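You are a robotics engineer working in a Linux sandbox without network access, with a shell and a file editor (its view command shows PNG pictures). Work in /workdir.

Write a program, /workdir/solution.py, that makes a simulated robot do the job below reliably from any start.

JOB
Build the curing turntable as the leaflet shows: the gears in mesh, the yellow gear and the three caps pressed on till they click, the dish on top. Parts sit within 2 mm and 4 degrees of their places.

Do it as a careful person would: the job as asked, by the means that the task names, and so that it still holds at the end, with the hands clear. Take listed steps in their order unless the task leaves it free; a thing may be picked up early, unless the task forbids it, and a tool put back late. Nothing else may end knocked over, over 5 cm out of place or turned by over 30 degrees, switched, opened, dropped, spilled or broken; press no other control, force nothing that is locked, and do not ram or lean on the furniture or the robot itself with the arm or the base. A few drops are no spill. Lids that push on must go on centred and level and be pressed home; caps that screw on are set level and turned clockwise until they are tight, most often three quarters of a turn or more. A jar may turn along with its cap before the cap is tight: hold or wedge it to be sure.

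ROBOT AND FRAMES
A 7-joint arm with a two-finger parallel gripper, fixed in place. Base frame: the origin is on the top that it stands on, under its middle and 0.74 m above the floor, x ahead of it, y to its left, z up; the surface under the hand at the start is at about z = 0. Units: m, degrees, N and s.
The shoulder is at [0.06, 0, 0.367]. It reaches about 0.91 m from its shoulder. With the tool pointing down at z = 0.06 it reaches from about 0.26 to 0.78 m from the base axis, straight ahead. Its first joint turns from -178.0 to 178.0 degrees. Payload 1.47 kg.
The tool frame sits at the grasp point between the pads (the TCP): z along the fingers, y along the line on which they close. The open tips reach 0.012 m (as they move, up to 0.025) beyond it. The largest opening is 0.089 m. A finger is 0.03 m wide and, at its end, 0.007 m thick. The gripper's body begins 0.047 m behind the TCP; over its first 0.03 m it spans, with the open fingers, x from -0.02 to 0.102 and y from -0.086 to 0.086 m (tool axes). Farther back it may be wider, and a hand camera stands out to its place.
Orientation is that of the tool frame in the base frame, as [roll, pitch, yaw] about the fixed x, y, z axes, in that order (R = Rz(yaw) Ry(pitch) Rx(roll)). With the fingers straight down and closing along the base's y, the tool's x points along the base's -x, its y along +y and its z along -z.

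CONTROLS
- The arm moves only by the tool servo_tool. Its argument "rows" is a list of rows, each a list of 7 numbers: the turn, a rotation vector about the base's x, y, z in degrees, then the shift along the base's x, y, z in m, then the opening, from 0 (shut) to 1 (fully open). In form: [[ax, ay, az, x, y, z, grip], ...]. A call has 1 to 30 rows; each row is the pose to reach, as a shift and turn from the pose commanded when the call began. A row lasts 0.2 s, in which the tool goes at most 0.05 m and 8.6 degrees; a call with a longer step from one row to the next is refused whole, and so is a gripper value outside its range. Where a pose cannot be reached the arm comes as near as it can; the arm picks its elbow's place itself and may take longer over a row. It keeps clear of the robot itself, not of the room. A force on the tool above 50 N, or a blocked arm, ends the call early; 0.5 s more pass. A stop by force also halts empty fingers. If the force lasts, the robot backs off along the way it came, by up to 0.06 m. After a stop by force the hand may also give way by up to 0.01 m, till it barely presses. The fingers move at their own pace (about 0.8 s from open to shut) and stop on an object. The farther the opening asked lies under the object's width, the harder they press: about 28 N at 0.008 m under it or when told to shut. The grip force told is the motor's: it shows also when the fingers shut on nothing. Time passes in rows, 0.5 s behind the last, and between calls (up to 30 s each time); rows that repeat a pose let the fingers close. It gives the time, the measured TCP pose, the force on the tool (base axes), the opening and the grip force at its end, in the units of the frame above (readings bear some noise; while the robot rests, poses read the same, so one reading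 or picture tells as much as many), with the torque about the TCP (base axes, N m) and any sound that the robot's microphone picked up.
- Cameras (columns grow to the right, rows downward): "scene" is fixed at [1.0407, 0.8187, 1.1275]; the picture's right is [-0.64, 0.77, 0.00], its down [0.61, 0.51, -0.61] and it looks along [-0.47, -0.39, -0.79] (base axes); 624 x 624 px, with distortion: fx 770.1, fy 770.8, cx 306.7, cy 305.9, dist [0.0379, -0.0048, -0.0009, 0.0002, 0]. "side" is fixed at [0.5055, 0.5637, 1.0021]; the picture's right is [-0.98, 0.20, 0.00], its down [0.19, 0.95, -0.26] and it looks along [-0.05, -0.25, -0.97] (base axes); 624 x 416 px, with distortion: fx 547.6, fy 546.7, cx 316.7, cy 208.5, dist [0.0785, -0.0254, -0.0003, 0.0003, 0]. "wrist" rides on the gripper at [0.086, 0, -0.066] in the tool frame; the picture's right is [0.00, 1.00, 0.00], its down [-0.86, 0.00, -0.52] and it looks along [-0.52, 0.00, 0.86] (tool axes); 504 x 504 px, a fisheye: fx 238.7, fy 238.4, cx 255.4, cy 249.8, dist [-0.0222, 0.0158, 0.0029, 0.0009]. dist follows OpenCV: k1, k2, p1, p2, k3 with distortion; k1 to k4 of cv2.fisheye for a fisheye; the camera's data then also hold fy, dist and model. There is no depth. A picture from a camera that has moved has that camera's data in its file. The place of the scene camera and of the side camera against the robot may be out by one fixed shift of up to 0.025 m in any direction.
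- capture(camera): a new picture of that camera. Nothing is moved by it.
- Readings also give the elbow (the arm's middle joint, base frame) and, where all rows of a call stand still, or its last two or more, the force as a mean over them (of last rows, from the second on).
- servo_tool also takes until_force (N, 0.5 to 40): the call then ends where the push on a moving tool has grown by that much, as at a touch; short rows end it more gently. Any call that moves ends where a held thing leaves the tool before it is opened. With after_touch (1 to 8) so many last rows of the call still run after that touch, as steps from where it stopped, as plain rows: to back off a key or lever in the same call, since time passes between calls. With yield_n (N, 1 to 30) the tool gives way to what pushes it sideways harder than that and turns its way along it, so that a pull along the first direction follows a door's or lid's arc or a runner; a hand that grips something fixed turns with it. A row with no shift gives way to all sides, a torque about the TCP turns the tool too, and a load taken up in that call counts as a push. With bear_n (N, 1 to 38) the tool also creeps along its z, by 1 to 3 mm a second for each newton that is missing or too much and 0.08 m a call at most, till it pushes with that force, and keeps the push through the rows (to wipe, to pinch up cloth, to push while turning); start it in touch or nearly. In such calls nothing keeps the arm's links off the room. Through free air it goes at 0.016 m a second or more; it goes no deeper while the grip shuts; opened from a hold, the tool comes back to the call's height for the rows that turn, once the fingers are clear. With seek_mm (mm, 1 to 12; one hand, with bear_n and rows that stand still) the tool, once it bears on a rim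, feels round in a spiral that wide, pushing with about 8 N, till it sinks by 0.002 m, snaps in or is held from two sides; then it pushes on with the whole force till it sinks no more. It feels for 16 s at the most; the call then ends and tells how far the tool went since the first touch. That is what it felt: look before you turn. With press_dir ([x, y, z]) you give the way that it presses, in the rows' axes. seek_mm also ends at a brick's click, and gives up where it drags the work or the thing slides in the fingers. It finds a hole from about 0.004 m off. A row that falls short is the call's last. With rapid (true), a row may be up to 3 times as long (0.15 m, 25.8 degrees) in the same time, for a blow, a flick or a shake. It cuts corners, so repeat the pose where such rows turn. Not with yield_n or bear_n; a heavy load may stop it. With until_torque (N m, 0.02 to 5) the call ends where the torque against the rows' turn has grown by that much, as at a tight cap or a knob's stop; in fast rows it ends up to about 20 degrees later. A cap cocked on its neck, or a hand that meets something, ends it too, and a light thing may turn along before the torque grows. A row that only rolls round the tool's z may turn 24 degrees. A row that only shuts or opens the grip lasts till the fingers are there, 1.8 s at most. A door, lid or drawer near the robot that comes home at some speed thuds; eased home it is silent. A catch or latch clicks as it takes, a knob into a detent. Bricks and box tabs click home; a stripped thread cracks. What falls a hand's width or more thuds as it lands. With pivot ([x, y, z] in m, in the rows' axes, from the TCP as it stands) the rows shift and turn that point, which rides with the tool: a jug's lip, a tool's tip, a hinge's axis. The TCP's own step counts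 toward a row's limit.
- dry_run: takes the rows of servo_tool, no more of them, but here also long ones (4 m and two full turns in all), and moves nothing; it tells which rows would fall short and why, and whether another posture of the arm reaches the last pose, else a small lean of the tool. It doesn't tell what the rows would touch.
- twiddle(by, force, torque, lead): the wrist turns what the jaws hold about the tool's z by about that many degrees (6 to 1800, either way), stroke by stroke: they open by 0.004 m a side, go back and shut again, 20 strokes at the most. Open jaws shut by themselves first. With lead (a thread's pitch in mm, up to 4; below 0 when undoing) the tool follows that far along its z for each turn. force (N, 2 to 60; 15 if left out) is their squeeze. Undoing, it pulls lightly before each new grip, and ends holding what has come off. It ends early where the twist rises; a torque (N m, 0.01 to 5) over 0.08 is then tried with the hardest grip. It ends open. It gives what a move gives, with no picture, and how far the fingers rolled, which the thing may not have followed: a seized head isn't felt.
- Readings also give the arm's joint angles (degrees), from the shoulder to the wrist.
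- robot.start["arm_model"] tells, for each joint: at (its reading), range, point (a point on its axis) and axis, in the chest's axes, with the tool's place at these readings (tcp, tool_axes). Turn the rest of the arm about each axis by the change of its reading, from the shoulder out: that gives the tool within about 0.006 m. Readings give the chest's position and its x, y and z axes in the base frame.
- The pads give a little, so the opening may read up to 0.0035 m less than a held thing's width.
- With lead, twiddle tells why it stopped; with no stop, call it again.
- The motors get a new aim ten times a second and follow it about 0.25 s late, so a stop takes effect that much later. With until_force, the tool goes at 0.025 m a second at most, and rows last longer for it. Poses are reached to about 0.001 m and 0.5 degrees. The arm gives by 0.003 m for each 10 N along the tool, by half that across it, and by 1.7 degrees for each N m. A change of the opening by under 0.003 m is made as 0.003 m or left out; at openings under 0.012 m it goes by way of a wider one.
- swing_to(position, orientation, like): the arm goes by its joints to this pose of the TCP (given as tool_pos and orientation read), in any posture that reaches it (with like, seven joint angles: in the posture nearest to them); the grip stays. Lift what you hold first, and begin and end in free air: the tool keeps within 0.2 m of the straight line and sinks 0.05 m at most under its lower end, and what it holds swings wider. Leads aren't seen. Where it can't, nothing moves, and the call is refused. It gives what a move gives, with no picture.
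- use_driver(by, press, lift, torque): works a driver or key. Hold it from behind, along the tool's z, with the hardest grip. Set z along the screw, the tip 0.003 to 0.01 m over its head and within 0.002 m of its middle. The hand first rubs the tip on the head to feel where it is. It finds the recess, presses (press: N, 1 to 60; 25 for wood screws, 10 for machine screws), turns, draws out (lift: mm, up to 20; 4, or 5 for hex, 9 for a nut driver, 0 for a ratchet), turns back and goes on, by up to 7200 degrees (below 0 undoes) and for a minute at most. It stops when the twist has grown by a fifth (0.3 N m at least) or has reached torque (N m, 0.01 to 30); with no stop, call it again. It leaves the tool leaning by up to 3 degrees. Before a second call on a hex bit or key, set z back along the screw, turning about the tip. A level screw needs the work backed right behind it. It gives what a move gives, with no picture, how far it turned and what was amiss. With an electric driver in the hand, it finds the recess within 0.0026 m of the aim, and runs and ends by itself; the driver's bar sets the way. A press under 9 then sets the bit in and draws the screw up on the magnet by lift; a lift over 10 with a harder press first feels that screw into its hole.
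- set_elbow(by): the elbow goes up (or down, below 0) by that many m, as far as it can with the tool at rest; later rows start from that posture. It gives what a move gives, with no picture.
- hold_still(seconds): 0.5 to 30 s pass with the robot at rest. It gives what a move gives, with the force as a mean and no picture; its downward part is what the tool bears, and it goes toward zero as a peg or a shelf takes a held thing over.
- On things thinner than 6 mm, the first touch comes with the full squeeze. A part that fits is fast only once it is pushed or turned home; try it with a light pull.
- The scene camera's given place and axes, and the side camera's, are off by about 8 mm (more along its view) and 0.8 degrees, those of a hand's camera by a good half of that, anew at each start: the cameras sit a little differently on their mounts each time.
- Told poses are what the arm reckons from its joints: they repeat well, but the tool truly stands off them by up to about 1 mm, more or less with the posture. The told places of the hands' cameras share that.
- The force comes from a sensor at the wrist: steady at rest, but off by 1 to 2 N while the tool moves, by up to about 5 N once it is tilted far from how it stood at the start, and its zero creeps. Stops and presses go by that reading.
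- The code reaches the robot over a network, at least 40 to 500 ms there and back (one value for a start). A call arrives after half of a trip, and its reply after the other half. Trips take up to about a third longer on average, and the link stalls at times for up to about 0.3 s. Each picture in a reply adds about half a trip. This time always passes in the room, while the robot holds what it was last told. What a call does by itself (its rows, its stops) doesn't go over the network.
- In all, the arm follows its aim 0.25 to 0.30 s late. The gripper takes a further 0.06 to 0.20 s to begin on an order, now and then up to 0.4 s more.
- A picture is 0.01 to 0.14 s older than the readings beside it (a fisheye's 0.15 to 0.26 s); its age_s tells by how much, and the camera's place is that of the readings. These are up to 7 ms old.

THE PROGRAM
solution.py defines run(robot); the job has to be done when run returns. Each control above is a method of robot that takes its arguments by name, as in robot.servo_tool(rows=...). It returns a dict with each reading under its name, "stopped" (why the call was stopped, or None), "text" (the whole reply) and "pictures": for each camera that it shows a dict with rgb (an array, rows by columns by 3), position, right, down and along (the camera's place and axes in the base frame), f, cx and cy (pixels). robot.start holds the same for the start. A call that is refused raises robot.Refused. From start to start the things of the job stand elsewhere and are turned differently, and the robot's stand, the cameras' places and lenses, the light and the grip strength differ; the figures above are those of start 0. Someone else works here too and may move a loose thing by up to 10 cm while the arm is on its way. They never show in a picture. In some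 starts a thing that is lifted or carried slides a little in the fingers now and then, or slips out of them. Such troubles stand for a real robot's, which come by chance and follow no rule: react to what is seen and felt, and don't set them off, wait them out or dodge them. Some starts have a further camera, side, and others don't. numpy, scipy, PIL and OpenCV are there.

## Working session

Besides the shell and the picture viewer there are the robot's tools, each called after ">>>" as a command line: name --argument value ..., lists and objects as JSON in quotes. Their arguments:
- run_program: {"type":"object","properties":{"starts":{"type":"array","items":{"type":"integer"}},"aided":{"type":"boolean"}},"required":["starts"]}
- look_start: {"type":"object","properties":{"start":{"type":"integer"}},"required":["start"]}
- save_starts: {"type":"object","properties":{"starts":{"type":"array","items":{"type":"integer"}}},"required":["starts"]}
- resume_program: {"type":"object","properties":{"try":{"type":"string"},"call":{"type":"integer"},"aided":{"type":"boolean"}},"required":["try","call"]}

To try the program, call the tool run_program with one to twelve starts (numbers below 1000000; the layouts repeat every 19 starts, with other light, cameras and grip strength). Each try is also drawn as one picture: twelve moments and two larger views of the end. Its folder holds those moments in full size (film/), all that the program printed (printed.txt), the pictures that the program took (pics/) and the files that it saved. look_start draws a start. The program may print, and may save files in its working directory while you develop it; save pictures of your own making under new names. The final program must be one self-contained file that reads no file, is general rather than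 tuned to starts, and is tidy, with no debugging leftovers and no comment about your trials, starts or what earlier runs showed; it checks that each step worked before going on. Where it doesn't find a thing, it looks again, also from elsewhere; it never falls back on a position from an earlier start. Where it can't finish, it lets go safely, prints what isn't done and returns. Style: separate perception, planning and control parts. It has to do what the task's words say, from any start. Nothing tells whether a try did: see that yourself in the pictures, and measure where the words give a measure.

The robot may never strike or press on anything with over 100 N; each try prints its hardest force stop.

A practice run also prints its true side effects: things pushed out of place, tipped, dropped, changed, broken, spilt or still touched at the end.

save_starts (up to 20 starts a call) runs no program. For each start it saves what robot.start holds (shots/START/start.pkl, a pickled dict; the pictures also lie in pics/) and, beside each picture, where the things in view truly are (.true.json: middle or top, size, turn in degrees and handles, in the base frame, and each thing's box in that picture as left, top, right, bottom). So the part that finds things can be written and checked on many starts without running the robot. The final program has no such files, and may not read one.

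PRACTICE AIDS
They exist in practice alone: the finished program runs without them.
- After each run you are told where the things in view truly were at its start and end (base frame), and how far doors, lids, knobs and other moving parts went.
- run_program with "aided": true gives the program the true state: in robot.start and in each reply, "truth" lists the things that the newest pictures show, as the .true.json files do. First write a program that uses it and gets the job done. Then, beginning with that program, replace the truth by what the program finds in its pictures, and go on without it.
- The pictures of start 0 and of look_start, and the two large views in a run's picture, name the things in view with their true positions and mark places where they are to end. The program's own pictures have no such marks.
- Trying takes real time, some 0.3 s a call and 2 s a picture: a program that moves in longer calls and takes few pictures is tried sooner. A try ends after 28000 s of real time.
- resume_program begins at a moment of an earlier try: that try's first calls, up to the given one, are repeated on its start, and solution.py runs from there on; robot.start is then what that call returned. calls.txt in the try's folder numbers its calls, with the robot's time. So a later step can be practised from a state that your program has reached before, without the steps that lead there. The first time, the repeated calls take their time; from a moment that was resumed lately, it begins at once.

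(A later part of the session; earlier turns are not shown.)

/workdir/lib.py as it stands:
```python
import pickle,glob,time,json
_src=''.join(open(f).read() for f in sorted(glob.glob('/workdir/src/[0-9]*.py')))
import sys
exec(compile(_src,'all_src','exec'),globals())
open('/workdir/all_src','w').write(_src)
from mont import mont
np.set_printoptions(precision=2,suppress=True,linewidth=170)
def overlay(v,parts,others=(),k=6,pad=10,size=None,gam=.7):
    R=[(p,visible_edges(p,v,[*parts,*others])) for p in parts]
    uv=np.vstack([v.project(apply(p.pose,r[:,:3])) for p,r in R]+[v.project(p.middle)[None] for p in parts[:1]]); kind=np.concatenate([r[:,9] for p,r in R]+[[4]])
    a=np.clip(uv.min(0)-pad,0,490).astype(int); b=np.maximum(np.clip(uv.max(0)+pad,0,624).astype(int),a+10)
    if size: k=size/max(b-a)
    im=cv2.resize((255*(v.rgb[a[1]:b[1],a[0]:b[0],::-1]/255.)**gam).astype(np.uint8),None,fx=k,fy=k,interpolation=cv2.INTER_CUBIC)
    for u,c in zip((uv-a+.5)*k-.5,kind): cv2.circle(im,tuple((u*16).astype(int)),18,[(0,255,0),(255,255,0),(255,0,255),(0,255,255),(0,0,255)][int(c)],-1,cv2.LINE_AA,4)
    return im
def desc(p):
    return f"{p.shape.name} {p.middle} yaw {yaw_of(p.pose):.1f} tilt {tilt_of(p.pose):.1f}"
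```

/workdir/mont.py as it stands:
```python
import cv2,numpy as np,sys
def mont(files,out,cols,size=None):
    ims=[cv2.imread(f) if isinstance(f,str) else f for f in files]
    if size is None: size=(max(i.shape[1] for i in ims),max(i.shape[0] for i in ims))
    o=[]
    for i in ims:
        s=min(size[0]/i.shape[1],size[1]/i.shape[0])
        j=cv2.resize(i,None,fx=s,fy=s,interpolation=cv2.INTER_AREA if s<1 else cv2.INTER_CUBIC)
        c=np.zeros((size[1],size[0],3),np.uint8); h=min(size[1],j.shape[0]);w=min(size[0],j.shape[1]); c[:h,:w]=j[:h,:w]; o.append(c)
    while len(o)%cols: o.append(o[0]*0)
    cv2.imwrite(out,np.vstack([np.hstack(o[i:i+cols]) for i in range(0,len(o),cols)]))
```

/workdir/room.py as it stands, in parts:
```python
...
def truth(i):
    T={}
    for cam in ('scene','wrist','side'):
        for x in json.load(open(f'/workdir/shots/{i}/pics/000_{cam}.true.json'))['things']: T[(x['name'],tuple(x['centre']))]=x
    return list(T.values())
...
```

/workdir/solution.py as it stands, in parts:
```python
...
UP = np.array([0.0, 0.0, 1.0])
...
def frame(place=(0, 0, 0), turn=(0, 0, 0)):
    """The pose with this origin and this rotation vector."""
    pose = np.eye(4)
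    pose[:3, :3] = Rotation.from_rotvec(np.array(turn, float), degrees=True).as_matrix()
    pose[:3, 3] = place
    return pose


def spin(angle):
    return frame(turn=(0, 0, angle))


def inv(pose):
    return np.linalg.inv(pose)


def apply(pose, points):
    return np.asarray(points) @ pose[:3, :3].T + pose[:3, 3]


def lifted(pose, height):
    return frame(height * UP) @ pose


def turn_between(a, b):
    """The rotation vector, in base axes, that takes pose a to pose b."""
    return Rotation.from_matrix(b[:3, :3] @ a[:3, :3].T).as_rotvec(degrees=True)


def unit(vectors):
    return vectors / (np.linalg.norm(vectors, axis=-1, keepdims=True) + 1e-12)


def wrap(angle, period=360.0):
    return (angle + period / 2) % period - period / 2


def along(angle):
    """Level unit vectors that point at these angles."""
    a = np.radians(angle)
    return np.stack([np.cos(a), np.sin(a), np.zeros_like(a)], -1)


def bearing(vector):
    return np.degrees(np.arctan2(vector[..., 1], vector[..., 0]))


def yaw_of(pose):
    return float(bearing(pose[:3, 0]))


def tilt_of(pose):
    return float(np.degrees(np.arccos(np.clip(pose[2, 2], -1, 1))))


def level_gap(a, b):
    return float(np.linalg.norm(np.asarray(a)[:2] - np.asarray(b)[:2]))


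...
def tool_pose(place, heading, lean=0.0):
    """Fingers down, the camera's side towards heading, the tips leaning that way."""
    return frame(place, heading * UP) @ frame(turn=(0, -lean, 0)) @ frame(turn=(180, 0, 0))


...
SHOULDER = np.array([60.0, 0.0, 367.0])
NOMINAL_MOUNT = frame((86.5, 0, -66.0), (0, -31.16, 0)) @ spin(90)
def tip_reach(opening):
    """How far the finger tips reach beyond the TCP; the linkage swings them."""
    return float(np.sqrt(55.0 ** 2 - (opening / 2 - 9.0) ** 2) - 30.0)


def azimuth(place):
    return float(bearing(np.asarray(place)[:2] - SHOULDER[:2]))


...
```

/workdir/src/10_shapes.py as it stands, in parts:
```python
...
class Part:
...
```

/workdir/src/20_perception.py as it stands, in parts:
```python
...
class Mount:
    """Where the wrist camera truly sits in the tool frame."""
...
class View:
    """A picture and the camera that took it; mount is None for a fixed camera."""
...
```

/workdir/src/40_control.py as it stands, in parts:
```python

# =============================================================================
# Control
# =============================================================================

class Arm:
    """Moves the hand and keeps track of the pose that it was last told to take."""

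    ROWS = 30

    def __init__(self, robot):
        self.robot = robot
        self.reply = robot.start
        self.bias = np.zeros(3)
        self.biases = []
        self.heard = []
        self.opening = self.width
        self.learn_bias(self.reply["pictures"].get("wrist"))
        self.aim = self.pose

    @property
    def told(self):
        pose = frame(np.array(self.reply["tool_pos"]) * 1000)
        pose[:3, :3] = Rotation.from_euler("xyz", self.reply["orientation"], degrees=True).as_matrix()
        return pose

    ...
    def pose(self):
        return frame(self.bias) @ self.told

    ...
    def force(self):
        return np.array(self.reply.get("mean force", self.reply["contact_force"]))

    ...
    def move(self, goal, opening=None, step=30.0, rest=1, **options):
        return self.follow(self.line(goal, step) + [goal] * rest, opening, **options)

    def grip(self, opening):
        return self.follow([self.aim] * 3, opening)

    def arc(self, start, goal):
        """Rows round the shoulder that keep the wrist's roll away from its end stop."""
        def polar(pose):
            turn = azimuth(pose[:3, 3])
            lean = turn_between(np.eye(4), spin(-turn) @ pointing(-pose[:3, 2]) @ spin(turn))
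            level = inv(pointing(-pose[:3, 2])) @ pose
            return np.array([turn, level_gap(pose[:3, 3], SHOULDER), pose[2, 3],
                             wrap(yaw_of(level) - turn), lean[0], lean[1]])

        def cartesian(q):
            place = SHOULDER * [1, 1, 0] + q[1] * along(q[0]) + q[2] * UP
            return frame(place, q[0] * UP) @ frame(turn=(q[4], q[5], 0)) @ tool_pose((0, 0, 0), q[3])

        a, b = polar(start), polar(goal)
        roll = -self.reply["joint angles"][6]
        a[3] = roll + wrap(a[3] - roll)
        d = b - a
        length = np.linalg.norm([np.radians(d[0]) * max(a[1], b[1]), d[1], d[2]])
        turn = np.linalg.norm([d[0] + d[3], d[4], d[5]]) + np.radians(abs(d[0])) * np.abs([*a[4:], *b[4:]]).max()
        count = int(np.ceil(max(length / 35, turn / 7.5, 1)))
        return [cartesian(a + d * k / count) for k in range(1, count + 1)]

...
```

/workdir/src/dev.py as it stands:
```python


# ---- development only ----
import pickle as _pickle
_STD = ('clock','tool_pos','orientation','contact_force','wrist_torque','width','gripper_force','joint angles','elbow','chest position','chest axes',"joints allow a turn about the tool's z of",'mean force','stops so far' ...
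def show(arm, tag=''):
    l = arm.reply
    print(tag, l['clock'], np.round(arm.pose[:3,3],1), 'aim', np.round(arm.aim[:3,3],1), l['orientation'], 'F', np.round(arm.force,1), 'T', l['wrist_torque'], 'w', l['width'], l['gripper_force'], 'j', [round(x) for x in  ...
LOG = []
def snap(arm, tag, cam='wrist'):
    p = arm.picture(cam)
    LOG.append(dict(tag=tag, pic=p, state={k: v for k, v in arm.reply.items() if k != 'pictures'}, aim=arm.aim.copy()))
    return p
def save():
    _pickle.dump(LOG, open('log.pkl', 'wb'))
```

View /workdir/m1.png

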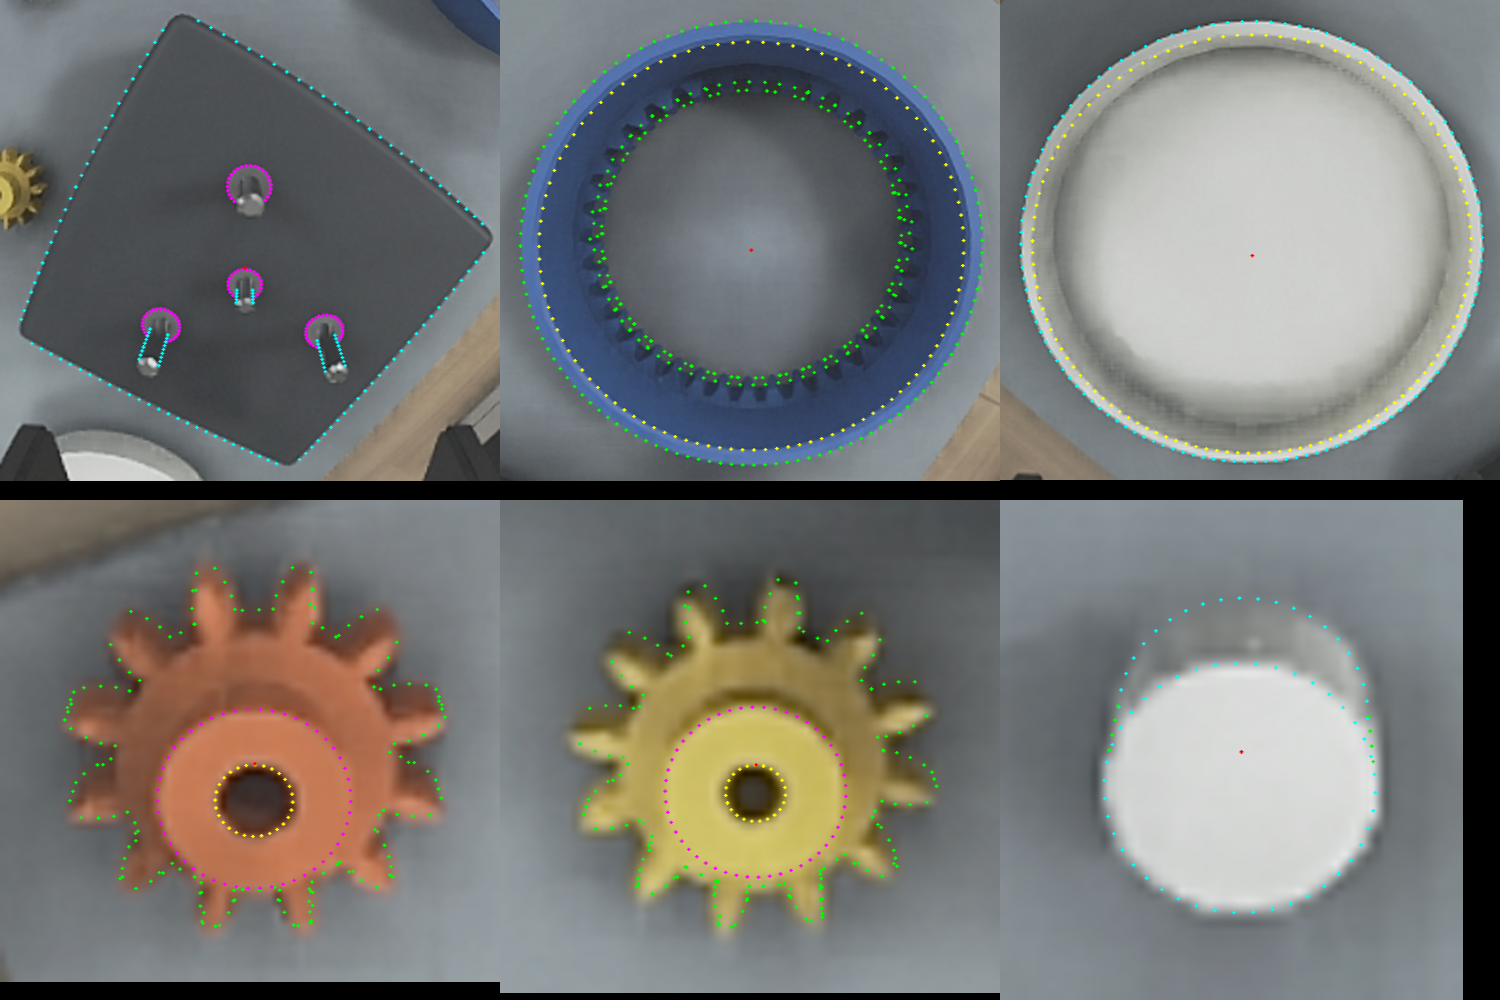

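```bash
cd /workdir; python - <<'E'
s=open('src/40_control.py').read()
i=s.index('    def arc(self')
s=s[:i]+'''    def swing(self, goal):
        """Go by the joints to the goal, ending with the elbow up."""
        told = frame(-self.bias) @ goal
        self.reply = self.robot.swing_to(
            position=[float(v) for v in told[:3, 3] / 1000],
            orientation=[float(v) for v in Rotation.from_matrix(told[:3, :3]).as_euler("xyz", degrees=True)],
            like=[float(v) for v in posture(goal)[0]])
        self.aim = self.pose if self.reply["stopped"] else goal
        return not self.reply["stopped"]

    def travel(self, goal, height, opening=None):
        """Up to a free height, over to the goal and down to it."""
        if self.aim[2, 3] < height - 1:
            self.move(lifted(self.aim, height - self.aim[2, 3]), rest=0)
        self.swing(lifted(goal, max(0.0, height - goal[2, 3])))
        return self.move(goal, opening)
'''
open('src/40_control.py','w').write(s)
open('src/30_planning.py','w').write('''

# =============================================================================
# Planning
# =============================================================================

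def posture(pose):
    """Rough elbow-up joint angles for a tool pose, and the reach left over."""
    upper, fore = 297.7, 351.2
    axis = pose[:3, 2]
    flange = pose[:3, 3] - 246.7 * axis
    turn = azimuth(flange)
    inward = -unit(along(turn) - axis * (axis @ along(turn)))
    wrist = flange + 76.0 * inward - SHOULDER
    out, up = wrist @ along(turn), wrist[2]
    span = min(np.hypot(out, up), upper + fore - 1)
    first = np.arctan2(out, up) - np.arccos(np.clip((upper ** 2 + span ** 2 - fore ** 2) / (2 * upper * span), -1, 1))
    second = np.arctan2(out - upper * np.sin(first), up - upper * np.cos(first))
    shoulder = np.degrees(first) - 10.2
    elbow = np.degrees(second) + 12.75 - shoulder
    lean = np.degrees(np.arctan2(axis @ along(turn), -axis[2]))
    roll = np.degrees(np.arctan2(np.cross(-inward, pose[:3, 0]) @ axis, -inward @ pose[:3, 0]))
    return [turn, shoulder, 0, elbow, 0, 180 - shoulder - elbow - lean, roll], upper + fore - np.hypot(out, up)
''')
E
cat > exp2.py <<'E'
def desc(p):
    return f"{p.shape.name} {np.round(p.middle,2)} yaw {yaw_of(p.pose):.1f} tilt {tilt_of(p.pose):.1f}"
def run(robot):
    try: run2(robot)
    finally: save()
def run2(robot):
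    a=Arm(robot); m=Mount()
    def look(tag): return View(snap(a,tag),m,a.width)
    def tr(name,shape,i=0):
        t=[t for t in robot.start['truth'] if name in t['name']][i]
        return Part(shape,frame(np.array(t['centre'])*1000-shape.height/2*UP,t['yaw']*UP))
    base=tr('base',BASE); base.pose[2,3]=8
    b=base.middle*[1,1,0]; az=azimuth(b)
    a.travel(tool_pose(b+380*UP,az),380); show(a,'over')
    V=[]
    for rel,back in ((-110,25),(0,25),(110,25),(50,-30),(-50,-30)):
        a.travel(tool_pose(b-back*along(az+rel)+130*UP,az+rel),130); V.append(look('base')); show(a,'base')
    f=fit(V,{base:[5,5,0,0,0,5]},mount_slack=[5,5,5,1,1,1],windows=(14,10,7,5,4,3,2,1.5,1.5))[base]
    print(f,desc(base),(inv(NOMINAL_MOUNT)@m.pose)[:3,3],turn_between(np.eye(4),inv(NOMINAL_MOUNT)@m.pose))
    done=[]
    def pick(part,rel,depth,w):
        c=part.middle*[1,1,0]; h=azimuth(c)+rel; V=[]
        a.travel(tool_pose(c+40*along(h+180)+120*UP,h),130,w+14); V.append(look('far'))
        z=part.pose[2,3]+depth+tip_reach(w)
        a.move(tool_pose(c+(z+20)*UP,h)); V.append(look('near')); show(a,'near')
        print(fit(V,{part:[3,3,1,1,1,5]})[part],desc(part))
        g=tool_pose(part.middle*[1,1,0]+z*UP,h)
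        corr=a.aim[:3,3]-V[-1].tool[:3,3]; print('corr',corr)
        a.move(frame(corr)@g,step=5,until_force=4); show(a,'down')
        a.grip(0); show(a,'grip')
        v=look('gripped'); print(fit([v],{part:[2,2,.3,1,1,3]})[part],desc(part)); held=inv(v.tool)@part.pose; print('held',held[:3,3])
        a.move(lifted(a.aim,30),step=10); show(a,'lift')
        v=look('lifted'); part.pose=v.tool@held; print(fit([v],{part:[2,2,2,2,2,3]})[part],desc(part)); held=inv(v.tool)@part.pose; print('held',held[:3,3])
        return held
    def place(part,held,k,phase,seat,rel):
        axle=apply(base.pose,BASE.axles[k])*[1,1,0]
        h=az+rel if k==0 else bearing(axle-base.middle)
        if abs(wrap(h-az))>130: h+=180
        T=tool_pose((0,0,0),h)
        if phase is not None: T=spin(wrap(phase-yaw_of(T@held),30))@T
        T[:3,3]=axle+95*UP-(T@held)[:3,3]
        a.travel(T,130)
        for it in range(2):
            v=look('hover'); part.pose=v.tool@held
            f=fit([v],{part:[1,1,.5,1,1,3],base:[2,2,0,0,0,2]},done); held=inv(v.tool)@part.pose
            axle=apply(base.pose,BASE.axles[k]); e=(axle-part.pose[:3,3])*[1,1,0]
            print(f[part],f[base],desc(part),desc(base),'held',held[:3,3],'err',e)
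            a.move(frame(e)@a.aim)
        zoff=part.pose[2,3]-v.tool[2,3]
        a.move(lifted(a.aim,seat-1-(a.aim[2,3]+zoff)),step=1.5,rest=0,until_force=2); show(a,'touch'); print('bottom z',a.pose[2,3]+zoff)
        for i in range(16):
            a.move(lifted(a.aim,-1),rest=2); print('  z %.1f aim %.1f'%(a.pose[2,3]+zoff,a.aim[2,3]+zoff),a.force,a.reply['wrist_torque'],a.reply['width'],[x for x in a.reply['text'].split('\n') if x.split(':')[0] not in _STD],[k for k in a.reply if 'sound' in k or 'heard' in k])
            if a.force[2]>(36 if part.shape is not IDLER else 8) or a.reply['stopped']: break
        look('pressed')
        a.aim=a.aim; a.move(lifted(a.aim,a.pose[2,3]-a.aim[2,3]+a.force[2]*0.02)); show(a,'relax')
        a.grip(26); a.move(lifted(a.aim,35),step=10)
        v=look('after'); part.pose[:3,3]=axle*[1,1,0]+seat*UP
        f=fit([v],{part:[.2,.2,3,1,1,5],base:[2,2,0,0,0,2]},done); print(f[part],desc(part),desc(base),part.pose[:3,3]-apply(base.pose,BASE.axles[k]))
        done.append(part)
    y=tr('drive',DRIVE); held=pick(y,60,11,16); place(y,held,0,None,60.5,0)
    g=tr('idler',IDLER,2); held=pick(g,0,11,16)
    phi=bearing(apply(base.pose,BASE.axles[2])-base.middle); place(g,held,2,2*phi-yaw_of(y.pose)+15,60.5,0)
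    c=tr('cap',CAP,1); held=pick(c,0,2.5,14); place(c,held,2,None,78.5,0)
    a.move(lifted(a.aim,60)); look('end')
E
cat src/[0-9]*.py src/dev.py exp2.py > solution.py
```

```text
(no output)
```

>>> run_program --starts '[0]' --aided true

```text
start 0: the program ran to its end; ended at 177 s after 137 calls; force stops 0; side effects: none; picture: runs/005_start0/film.png
truly, at the start (base frame, m): turntable base middle [0.419, 0.243, 0.047], turned -179.0 degrees; orange idler gear middle [0.306, 0.405, 0.014], turned -19.0 degrees; orange idler gear middle [0.241, 0.398, 0.016], turned 70.0 degrees; orange idler gear middle [0.169, 0.371, 0.017], turned -31.0 degrees; blue ring gear middle [0.595, 0.227, 0.025], turned -179.0 degrees; white drip dish middle [0.245, 0.218, 0.02], turned -179.0 degrees; yellow drive gear middle [0.387, 0.338, 0.017], turned 56.0 degrees; white axle cap middle [0.466, 0.367, 0.014], turned 128.0 degrees; white axle cap middle [0.623, 0.353, 0.014], turned -179.0 degrees; white axle cap middle [0.793, 0.239, 0.006], turned -137.0 degrees; turntable kit board middle [0.419, 0.263, 0.004], turned -179.0 degrees; turntable leaflet middle [0.595, -0.014, 0.133], turned -180.0 degrees
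truly, at the end (base frame, m): turntable base middle [0.42, 0.243, 0.047], turned -179.0 degrees; orange idler gear middle [0.306, 0.405, 0.014], turned -19.0 degrees; orange idler gear middle [0.242, 0.398, 0.016], turned 71.0 degrees; orange idler gear middle [0.445, 0.259, 0.07], turned -86.0 degrees; blue ring gear middle [0.595, 0.228, 0.025], turned -179.0 degrees; white drip dish middle [0.245, 0.218, 0.02], turned -179.0 degrees; yellow drive gear middle [0.42, 0.243, 0.071], turned -14.0 degrees; white axle cap middle [0.466, 0.367, 0.014], turned 128.0 degrees; white axle cap middle [0.445, 0.259, 0.084], turned 179.0 degrees; white axle cap middle [0.793, 0.239, 0.006], turned -137.0 degrees; turntable kit board middle [0.419, 0.263, 0.004], turned -179.0 degrees; turntable leaflet middle [0.595, -0.014, 0.133], turned -180.0 degrees
0 held [-2.67179183 -0.06227021 30.10593563] err [-0.56436622  0.39446202 -0.        ]
Fit(support=np.float64(0.7032486400925196), count=52, spread=array([0.34785344, 0.23714208, 0.39774678, 0.84218836, 0.80656706,
       2.99999853])) Fit(support=np.float64(0.8651685393258427), count=35, spread=array([1.64488143e-01, 2.85263963e-01, 1.00000000e-05, 1.00000000e-05,
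       1.00000000e-05, 2.57025697e-01])) cap [443.42 259.26 100.05] yaw -179.7 tilt 0.8 base [418.27 243.46  46.5 ] yaw -178.3 tilt 0.0 held [-2.83824954  0.11201508 30.28402917] err [ 0.35038325  0.00392041 -0.        ]
touch 148.7 [446.2 259.9 112.2] aim [446.2 259.9 112.2] [-180.0, -0.1, 31.6] F [0.  0.  0.7] T [-0.04, 0.07, 0.0] w 0.014 28.0 j [32, 21, 2, 130, -2, 29, 3] ["stopped in row 11: the force on the tool changed by as much as was asked; the commanded pose now lies on the row's line, as far along as the tool got"]
bottom z 81.86436588459863
  z 81.8 aim 80.9 [-2.14 -1.6   3.61] [-0.06, 0.08, 0.01] 0.014 [] []
  z 81.5 aim 79.9 [-3.16 -2.2   5.77] [-0.1, 0.17, 0.0] 0.014 [] []
  z 81.0 aim 78.9 [-3.36 -2.32  5.95] [-0.13, 0.12, 0.0] 0.014 [] []
  z 80.5 aim 77.9 [-4.39 -2.98  7.97] [-0.11, 0.18, 0.0] 0.014 [] []
  z 77.2 aim 76.9 [-4.34 -3.2   5.82] [-0.08, 0.09, 0.0] 0.014 [] []
  z 77.1 aim 75.9 [-4.19 -2.99  4.82] [-0.09, 0.11, 0.0] 0.014 [] []
  z 77.1 aim 74.9 [-5.08 -3.61  7.08] [-0.17, 0.08, 0.01] 0.014 [] []
  z 77.0 aim 73.9 [-6.01 -4.25  9.37] [-0.17, 0.17, 0.0] 0.014 [] []
  z 77.0 aim 72.9 [-6.9  -4.82 11.64] [-0.15, 0.19, 0.0] 0.014 [] []
  z 76.8 aim 71.9 [-7.76 -5.38 13.7 ] [-0.15, 0.19, 0.0] 0.014 [] []
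  z 76.1 aim 70.9 [-7.93 -5.63 13.99] [-0.15, 0.2, 0.03] 0.014 ['heard: snap'] ['heard']
  z 76.0 aim 69.9 [-8.8  -6.13 16.23] [-0.18, 0.26, 0.0] 0.014 [] []
  z 75.8 aim 68.9 [-9.43 -6.62 18.22] [-0.21, 0.23, 0.02] 0.014 [] []
  z 75.4 aim 67.9 [-10.18  -7.12  20.19] [-0.2, 0.26, 0.01] 0.014 [] []
  z 75.2 aim 66.9 [-8.93 -6.11 19.43] [-0.19, 0.2, 0.01] 0.014 [] []
  z 74.9 aim 65.9 [-9.46 -6.45 21.16] [-0.18, 0.25, 0.02] 0.014 [] []
relax 171.6 [445.9 259.8 105.1] aim [446.2 259.9 105.6] [179.9, 0.1, 31.6] F [-2.3 -1.4  1.8] T [-0.1, 0.03, 0.01] w 0.014 28.3 j [32, 22, 2, 130, -2, 28, 3] []
Fit(support=np.float64(0.8571428571428571), count=49, spread=array([0.18150952, 0.13832883, 0.34485179, 0.8824196 , 0.87012894,
       4.99994113])) cap [444.02 258.93  81.68] yaw -179.7 tilt 0.4 base [419.25 243.88  46.5 ] yaw -178.4 tilt 0.0 [-0.79654465 -0.70649743 68.18081496]
```

```bash
cd /workdir; cat > pp.py <<'E'
import sys,re
s=open(sys.argv[1]+'/printed.txt').read()
s=re.sub(r', spread=array\(\[.*?\]\)','',s,flags=re.S); s=re.sub(r'np.float64\((.*?)\)',r'\1',s); s=re.sub(r'(\d\.\d\d)\d+',r'\1',s); s=s.replace('the force on the tool changed by as much as was asked; the commanded pose now lies on the row\'s line, as far along as the tool got','touch').replace(' [] []','').replace('support=','')
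print(re.sub(r'  +',' ',s))
E
python pp.py runs/005_start0 | head -88 | cut -c1-230; head -14 runs/005_start0/calls.txt | tr '\n' ';'; python - <<'E'
from lib import *
L=pickle.load(open('runs/005_start0/log.pkl','rb'))
print([(i,l['tag']) for i,l in enumerate(L)])
o=[cv2.resize((255*(L[i]['pic']['rgb'][150:370,130:390,::-1]/255.)**.7).astype(np.uint8),None,fx=1.9,fy=1.9,interpolation=cv2.INTER_CUBIC) for i,l in enumerate(L) if l['tag'] in('hover','pressed','after')]
mont([o[k] for k in (1,2,3,5,6,7,9,10,11)],'m1.png',3)
E
```

```text
over 6.2 [419.1 243.2 379.9] aim [419. 243. 380.] [-179.9, 0.0, 34.0] F [-0.1 0.1 0. ] T [-0.04, -0.04, 0.0] w 0.08 0.1 j [33, -9, 1, 118, 0, 71, 0] []
base 10.5 [412.7 267.4 130. ] aim [412.9 267.2 130. ] [179.9, 0.1, -75.7] F [ 0.1 -0. 0.2] T [0.02, 0.05, 0.01] w 0.08 0.1 j [37, 16, 0, 134, 0, 30, 112] []
base 15.1 [398.6 228.7 130.1] aim [398.3 229. 130. ] [179.9, 0.0, 34.1] F [ 0. -0. 0.1] T [-0.03, 0.0, 0.0] w 0.08 0.1 j [32, 11, 2, 142, -1, 28, 1] []
base 19.7 [439. 228.2 129.8] aim [439.2 228.3 130. ] [179.9, 0.0, 144.0] F [-0. -0.1 0.2] T [-0.02, -0.01, 0.0] w 0.08 0.0 j [28, 16, 3, 135, -2, 30, -112] []
base 23.3 [422.1 272.6 129.7] aim [422.1 272.8 130. ] [180.0, -0.2, 84.0] F [ 0.1 -0.2 0.1] T [0.03, 0.03, 0.0] w 0.08 0.1 j [38, 17, -1, 132, 1, 30, -48] []
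base 27.4 [447.6 234.8 130. ] aim [447.9 234.8 130. ] [-179.9, 0.0, -16.0] F [-0. -0. 0.2] T [-0.03, 0.01, 0.0] w 0.08 0.1 j [31, 17, 0, 132, 0, 30, 47] []
Fit(0.90, count=888) base [419.55 243.68 46.5 ] yaw -178.5 tilt 0.0 [0.37 3.47 6.41 ] [ 0.00 -0.21 -0.02]
near 35.0 [387.1 337.8 63.5] aim [387. 338. 64.] [-179.9, 0.0, 105.9] F [-0.1 0. 0.3] T [0.0, -0.02, 0.01] w 0.03 0.1 j [44, 30, 2, 128, -2, 23, -58] []
Fit(0.84, count=389) drive gear [386.82 339.14 18.04] yaw 56.0 tilt 0.1
corr [0.18 0.24 0.41]
down 37.0 [387.3 339.6 44.5] aim [387. 339.4 44.4] [-179.9, 0.0, 105.8] F [-0.1 0.1 0. ] T [-0.01, -0.01, 0.01] w 0.03 0.1 j [44, 33, 2, 126, -3, 21, -58] []
grip 38.7 [387.3 339.5 44.6] aim [387. 339.4 44.4] [-179.9, 0.0, 105.8] F [ 0. -0.1 0.3] T [-0.03, -0.02, 0.01] w 0.01 28.1 j [44, 33, 2, 127, -3, 21, -58] []
Fit(0.69, count=97) drive gear [387.18 339.6 18.09] yaw 55.3 tilt 0.6
held [ 0.33 -0.24 35.51]
lift 40.6 [386.9 338.9 74.5] aim [387. 339.4 74.4] [-179.9, 0.0, 105.8] F [0.3 0. 0.2] T [0.0, 0.04, 0.0] w 0.01 28.0 j [43, 28, 2, 128, -3, 24, -58] []
Fit(0.81, count=95) drive gear [386.59 339.31 48.55] yaw 55.4 tilt 0.8
held [ 0.66 -0.23 35.22 ]
Fit(0.64, count=94) Fit(0.93, count=160) drive gear [419.39 243.53 104.17] yaw -15.8 tilt 0.9 base [419.4 243.63 46.5 ] yaw -178.6 tilt 0.0 held [ 0.77 -0.17 35.08 ] err [-0.10 0.02 -0. ]
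Fit(0.63, count=96) Fit(0.93, count=160) drive gear [419.5 243.55 104.25] yaw -15.5 tilt 1.0 base [419.41 243.64 46.5 ] yaw -178.6 tilt 0.0 held [ 0.88 -0.08 35.00] err [-0.23 0.02 -0. ]
touch 52.5 [419.7 243.4 108.9] aim [419.7 243.4 108.9] [179.8, -0.3, 34.2] F [ 1. 0.9 -0.3] T [0.02, -0.01, 0.01] w 0.01 27.8 j [34, 18, 0, 137, -1, 25, 0] ["stopped in row 17: touch"]
bottom z 73.85
 z 73.7 aim 72.9 [1.6 1.59 0.84] [-0.01, -0.05, 0.0] 0.01
 z 73.1 aim 71.9 [2.16 2.05 1.13] [0.02, -0.04, 0.0] 0.01
 z 71.7 aim 70.9 [2.27 1.97 1.24] [0.06, -0.05, 0.0] 0.01
 z 71.3 aim 69.9 [2.28 1.98 1.25] [0.07, -0.07, 0.0] 0.01
 z 69.8 aim 68.9 [2.39 1.98 1.46] [0.03, -0.02, 0.0] 0.01
 z 69.0 aim 67.9 [2.38 1.99 1.4 ] [0.07, -0.05, 0.0] 0.01
 z 67.7 aim 66.9 [2.44 2.06 1.4 ] [0.05, -0.07, 0.01] 0.01
 z 67.5 aim 65.9 [2.38 2.1 1.37] [0.04, -0.04, 0.01] 0.01
 z 66.2 aim 64.9 [2.4 2.09 1.39] [0.01, -0.06, 0.0] 0.01
 z 65.0 aim 63.9 [2.47 1.98 1.51] [0.07, -0.04, 0.01] 0.01
 z 63.5 aim 62.9 [2.44 1.97 1.41] [0.08, -0.05, 0.0] 0.01
 z 63.5 aim 61.9 [2.24 1.85 2.28] [0.08, 0.0, 0.0] 0.01
 z 63.4 aim 60.9 [1.41 1.34 4.74] [0.05, 0.0, 0.0] 0.01
 z 63.3 aim 59.9 [0.59 0.74 7.18] [-0.02, 0.08, 0.0] 0.01
 z 63.3 aim 58.9 [-0.18 0.1 9.62] [-0.02, 0.07, 0.0] 0.01
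 z 63.2 aim 57.9 [-0.97 -0.34 11.92] [0.0, 0.11, 0.01] 0.01
relax 75.4 [419.3 243.5 98.4] aim [419.7 243.4 98.4] [179.9, -0.4, 34.3] F [2.3 2.2 1.1] T [0.05, -0.03, 0.0] w 0.01 28.1 j [34, 19, 0, 137, -1, 24, 0] []
Fit(0.90, count=195) drive gear [419.29 243.55 71.43] yaw -13.9 tilt 0.3 base [419.49 243.65 46.5 ] yaw -178.6 tilt 0.0 [-0.19 -0.15 54.43 ]
near 83.9 [168.8 370.7 63.7] aim [169. 371. 64.] [-180.0, -0.1, 73.8] F [0. 0.2 0.5] T [-0.03, -0.01, 0.0] w 0.02 0.0 j [73, 20, 0, 146, 0, 14, 0] []
Fit(0.73, count=390) idler [168.79 372.58 17.59] yaw -30.9 tilt 0.3
corr [-0.02 0.26 0.41]
down 85.9 [168.4 373.2 44.6] aim [168.8 372.8 44.4] [-180.0, -0.1, 73.8] F [0.3 0.2 0.5] T [-0.03, 0.04, 0.0] w 0.02 0.1 j [74, 24, 0, 144, 0, 11, 0] []
grip 87.7 [168.4 373. 44.7] aim [168.8 372.8 44.4] [-180.0, -0.1, 73.8] F [0.1 0.1 0.5] T [0.0, 0.02, 0.0] w 0.01 27.6 j [73, 24, 0, 144, 0, 11, 0] []
Fit(0.53, count=103) idler [168.39 373.13 17.63] yaw -31.2 tilt 0.6
held [ 0.19 -0.08 35.87 ]
lift 89.5 [168.6 372.6 74.8] aim [168.8 372.8 74.4] [-180.0, -0.1, 73.8] F [0.1 0. 0. ] T [-0.01, 0.02, -0.01] w 0.01 28.4 j [73, 18, 0, 146, 0, 16, 0] []
Fit(0.60, count=104) idler [168.29 372.82 47.5 ] yaw -31.5 tilt 1.5
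held [ 0.23 -0.19 36.13]
Fit(0.47, count=103) Fit(0.89, count=112) idler [445.12 259.3 103.49] yaw -88.6 tilt 1.2 base [419.18 243.7 46.5 ] yaw -178.6 tilt 0.0 held [ 0.18 -0.28 36.21] err [-0.51 -0.01 -0. ]
Fit(0.48, count=103) Fit(0.90, count=112) idler [445.05 259.34 103.42] yaw -88.5 tilt 1.1 base [419.21 243.71 46.5 ] yaw -178.6 tilt 0.0 held [ 0.08 -0.26 36.28] err [-0.41 -0.03 -0. ]
touch 100.8 [444.2 258.6 120.6] aim [444.2 258.6 120.6] [179.9, 0.0, 17.1] F [0.5 0.2 0.7] T [-0.02, 0.0, 0.0] w 0.01 27.9 j [33, 20, 1, 130, -1, 30, 17] ["stopped in row 10: touch"]
bottom z 84.27
 z 83.2 aim 83.3 [0.88 0.65 0.92] [-0.02, -0.02, 0.0] 0.01
 z 82.8 aim 82.3 [2.17 1.67 1.04] [0.06, -0.07, 0.0] 0.01
 z 81.4 aim 81.3 [2.3 1.76 1.09] [0.01, -0.11, 0.0] 0.01
 z 81.1 aim 80.3 [2.15 1.73 1.12] [0.07, -0.1, 0.01] 0.01
 z 79.7 aim 79.3 [2.19 1.72 1.18] [0.03, -0.09, 0.0] 0.01
 z 78.3 aim 78.3 [2.32 1.74 1.15] [0.02, -0.03, 0.0] 0.01
 z 77.8 aim 77.3 [2.24 1.73 1.13] [0.08, -0.04, 0.0] 0.01
 z 76.2 aim 76.3 [2.41 1.77 1.21] [0.07, -0.03, 0.0] 0.01
 z 75.7 aim 75.3 [2.36 1.8 1.22] [0.02, -0.04, 0.0] 0.01
 z 74.4 aim 74.3 [2.42 1.78 1.14] [0.0, -0.06, 0.0] 0.01
 z 73.6 aim 73.3 [3.01 1.18 1.25] [0.0, -0.06, 0.0] 0.01
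 z 73.0 aim 72.3 [2.46 1.75 1.25] [-0.02, -0.05, 0.0] 0.01
 z 71.3 aim 71.3 [3.3 1.11 1.25] [0.0, -0.03, 0.0] 0.01
 z 70.8 aim 70.3 [2.49 1.76 1.17] [0.04, -0.06, 0.0] 0.01
 z 69.2 aim 69.3 [3.2 1.1 1.28] [0.0, -0.08, 0.01] 0.01
 z 68.8 aim 68.3 [2.49 1.77 1.19] [-0.01, -0.01, 0.01] 0.01
relax 123.6 [444.7 259. 105. ] aim [444.2 258.6 105.1] [-180.0, -0.1, 17.1] F [2.3 2. 1. ] T [-0.03, -0.07, 0.01] w 0.01 27.1 j [33, 22, 1, 130, -1, 28, 17] []
Fit(0.84, count=180) idler [444.7 259.01 70.15] yaw -86.0 tilt 0.3 base [418.82 243.38 46.5 ] yaw -178.6 tilt 0.0 [3.07e-01 1.94e-02 5.31e+01]
near 132.1 [622.9 352.9 55.4] aim [623. 353. 56.] [-180.0, 0.1, 32.2] F [0. 0. 0.1] T [-0.01, -0.01, -0.01] w 0.02 0.0 j [32, 60, 1, 71, -1, 49, 0] []
Fit(0.82, count=138) cap [622.96 354.03 14.19] yaw -179.1 tilt 0.6
corr [-0.28 -0.13 0.01 ]
down 134.3 [622.7 353.9 35.5] aim [622.7 353.9 36. ] [-180.0, 0.1, 32.2] F [0.1 0.3 0.3] T [-0.05, 0.01, 0.01] w 0.02 0.0 j [32, 62, 1, 70, -1, 48, 0] []
grip 136.3 [622.8 353.9 35.6] aim [622.7 353.9 36. ] [-180.0, 0.0, 32.2] F [0.1 0.3 0.4] T [-0.01, 0.01, 0.01] w 0.01 27.9 j [32, 62, 1, 70, -1, 48, 0] []
Fit(0.50, count=49) cap [623.02 354.2 14.05] yaw -179.1 tilt 0.3
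held [ 0.43 0.10 27.00]
lift 138.1 [622.4 353.8 66.2] aim [622.7 353.9 66. ] [-180.0, 0.0, 32.2] F [0.1 0. 0.2] T [0.0, 0.02, 0.01] w 0.01 27.4 j [32, 59, 1, 72, -1, 50, 0] []
Fit(0.86, count=52) cap [620.32 352.36 41.65] yaw -179.1 tilt 0.8
held [-2.57e+00 -2.60e-02 2.98e+01]
Fit(0.74, count=52) Fit(0.89, count=36) cap [444.4 258.78 100.42] yaw -179.7 tilt 0.7 base [418.32 243.39 46.5 ] yaw -178.4 tilt 0.0 held [-2.67 -0.06 30.10] err [-0.56 0.39 -0. ]
Fit(0.70, count=52) Fit(0.86, count=35) cap [443.42 259.26 100.05] yaw -179.7 tilt 0.8 base [418.27 243.46 46.5 ] yaw -178.3 tilt 0.0 held [-2.83 0.11 30.28] err [ 0.35 0.00 -0. ]
touch 148.7 [446.2 259.9 112.2] aim [446.2 259.9 112.2] [-180.0, -0.1, 31.6] F [0. 0. 0.7] T [-0.04, 0.07, 0.0] w 0.01 28.0 j [32, 21, 2, 130, -2, 29, 3] ["stopped in row 11: touch"]
bottom z 81.86
 z 81.8 aim 80.9 [-2.14 -1.6 3.61] [-0.06, 0.08, 0.01] 0.01
 z 81.5 aim 79.9 [-3.16 -2.2 5.77] [-0.1, 0.17, 0.0] 0.01
 z 81.0 aim 78.9 [-3.36 -2.32 5.95] [-0.13, 0.12, 0.0] 0.01
1 1.5 s servo_tool;2 5.1 s swing_to;3 6.2 s servo_tool;4 9.4 s swing_to;5 10.5 s servo_tool;6 10.7 s capture;7 13.9 s swing_to;8 15.1 s servo_tool;9 15.4 s capture;10 18.6 s swing_to;11 19.7 s servo_tool;12 19.9 s capture;13 22.2 s swing_to;14 23.3 s servo_tool;[(0, 'base'), (1, 'base'), (2, 'base'), (3, 'base'), (4, 'base'), (5, 'far'), (6, 'near'), (7, 'gripped'), (8, 'lifted'), (9, 'hover'), (10, 'hover'), (11, 'pressed'), (12, 'after'), (13, 'far'), (14, 'near'), (15, 'gripped'), (16, 'lifted'), (17, 'hover'), (18, 'hover'), (19, 'pressed'), (20, 'after'), (21, 'far'), (22, 'near'), (23, 'gripped'), (24, 'lifted'), (25, 'hover'), (26, 'hover'), (27, 'pressed'), (28, 'after'), (29, 'end')]
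```

View /workdir/m1.png

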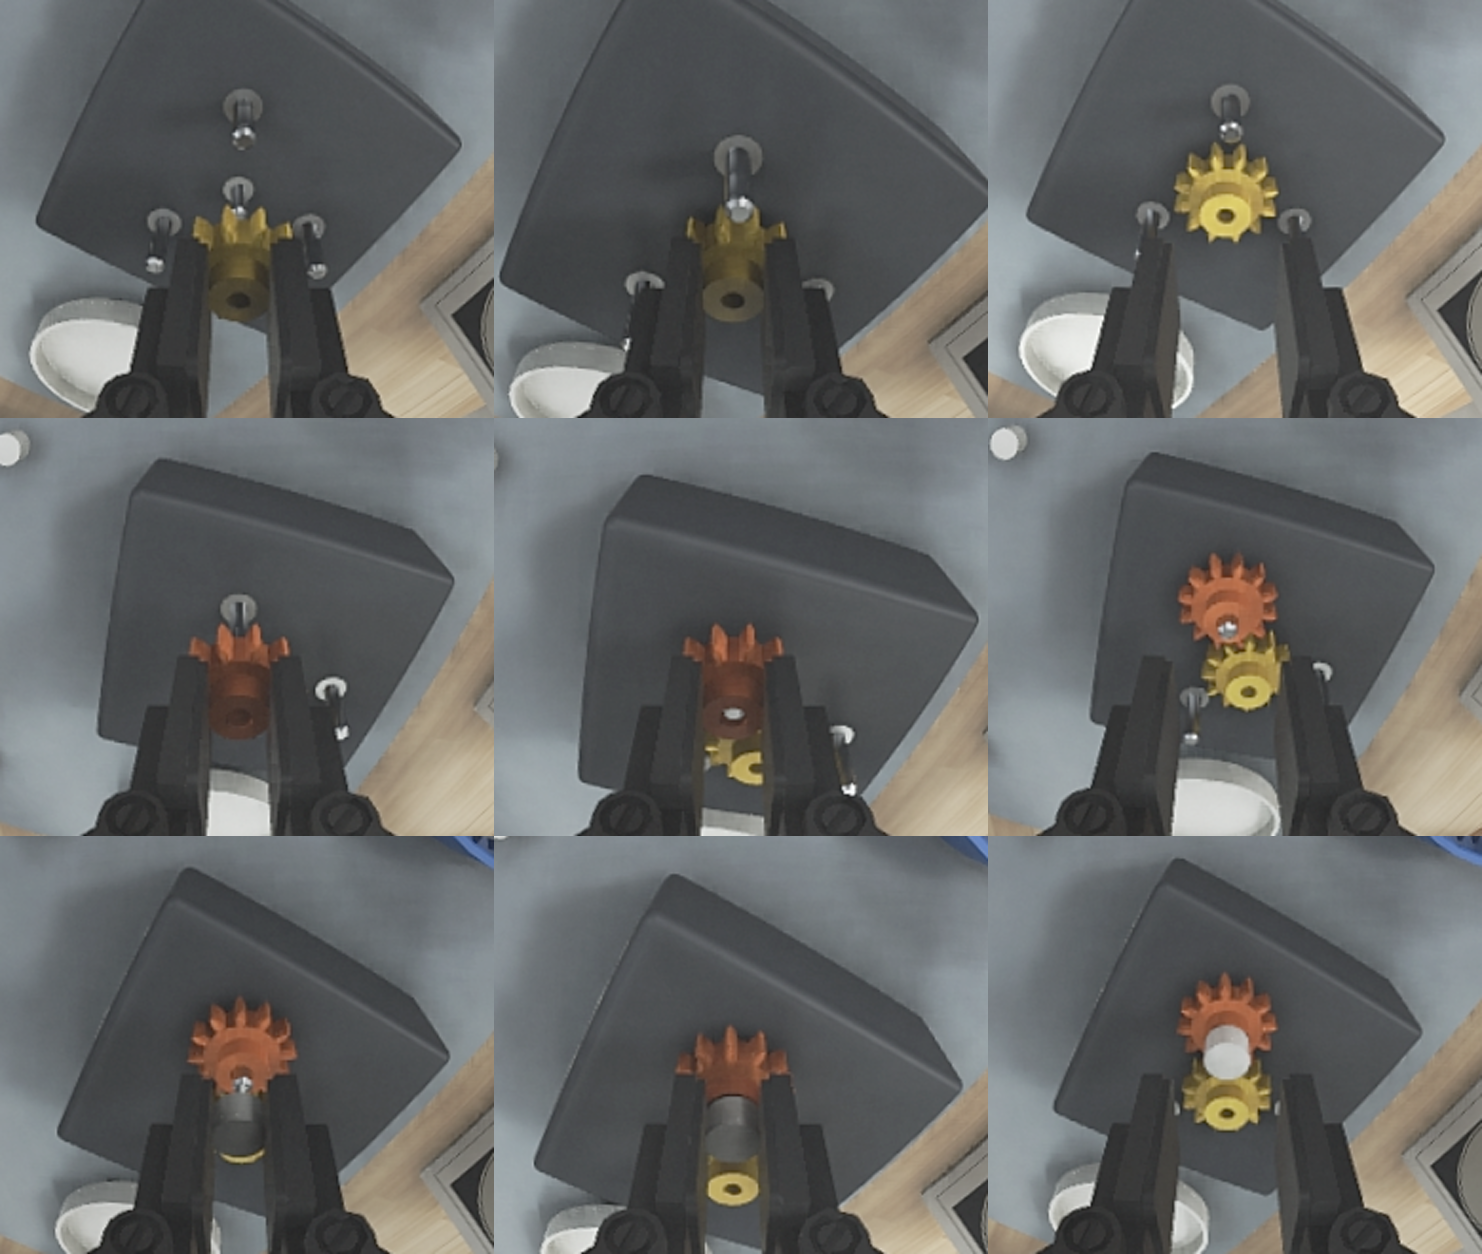

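```bash
cd /workdir; python - <<'E'
from room import *
for i in range(19):
    p=pickle.load(open(f'shots/{i}/start.pkl','rb'))['pictures']['scene']; a=p['position']-p['along']*p['position'][2]/p['along'][2]
    b=[x for x in truth(i) if 'base' in x['name']][0]['centre']
    print(i,np.round(a[:2],2),np.round(np.linalg.norm(a[:2]-b[:2]),2),end=' | ')
E
cat > exp3.py <<'E'
def run(robot):
    try: run2(robot)
    finally: save()
def run2(robot):
    a=Arm(robot); T={}
    def upd(r):
        for t in r.get('truth') or []: T[(t['name'],round(t['centre'][0]*30),round(t['centre'][1]*30))]=t
    upd(robot.start)
    p=robot.start['pictures']['scene']; c=(p['position']-p['along']*p['position'][2]/p['along'][2])*1000
    def over(c,z,tag,daz=0):
        az=azimuth(c)+daz; r=np.clip(level_gap(c,SHOULDER),330,560)
        a.travel(tool_pose(SHOULDER*[1,1,0]+r*along(az)+z*UP,az),z); snap(a,tag); upd(a.reply)
    for d in (-12,12): over(c,370,'lookout',d)
    get=lambda n:[t for t in T.values() if n in t['name']]
    C=lambda t:np.array(t['centre'])*[1000,1000,0]
    for n in ('dish','base','ring'): over(C(get(n)[0]),290,'over')
    b=C(get('base')[0]); az=azimuth(b)
    for rel,back in ((0,25),(-110,25),(-50,-30),(50,-30),(110,25)):
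        a.travel(tool_pose(b-back*along(az+rel)+135*UP,az+rel),135); snap(a,'base')
    odd=[t for t in get('gear')+get('cap') if t['tilt'] and 'ring' not in t['name']][:1]+get('cap')[-1:]
    for t in odd:
        c=C(t); az=azimuth(c); r=level_gap(c,SHOULDER)
        for rel in (-50,50):
            q=c-max(30,r-640)*along(az)
            a.travel(tool_pose(q+135*UP,az+rel),135); snap(a,'close'); LOG[-1]['target']=t
    LOG.append(dict(tag='truth',truth=list(T.values())))
    show(a,'end')
E
cat src/[0-9]*.py src/dev.py exp3.py > solution.py
```

```text
0 [0.38 0.27] 0.05 | 1 [ 0.21 -0.24] 0.16 | 2 [ 0.29 -0.3 ] 0.15 | 3 [ 0.12 -0.25] 0.2 | 4 [0.53 0.17] 0.22 | 5 [ 0.27 -0.29] 0.05 | 6 [0.38 0.28] 0.04 | 7 [ 0.23 -0.27] 0.16 | 8 [0.58 0.25] 0.21 | 9 [0.35 0.07] 0.1 | 10 [0.36 0.05] 0.08 | 11 [ 0.3 -0.4] 0.05 | 12 [ 0.25 -0.21] 0.1 | 13 [ 0.31 -0.25] 0.07 | 14 [ 0.2  -0.59] 0.17 | 15 [ 0.25 -0.34] 0.04 | 16 [ 0.29 -0.23] 0.07 | 17 [ 0.24 -0.23] 0.11 | 18 [0.31 0.08] 0.11 | 
```

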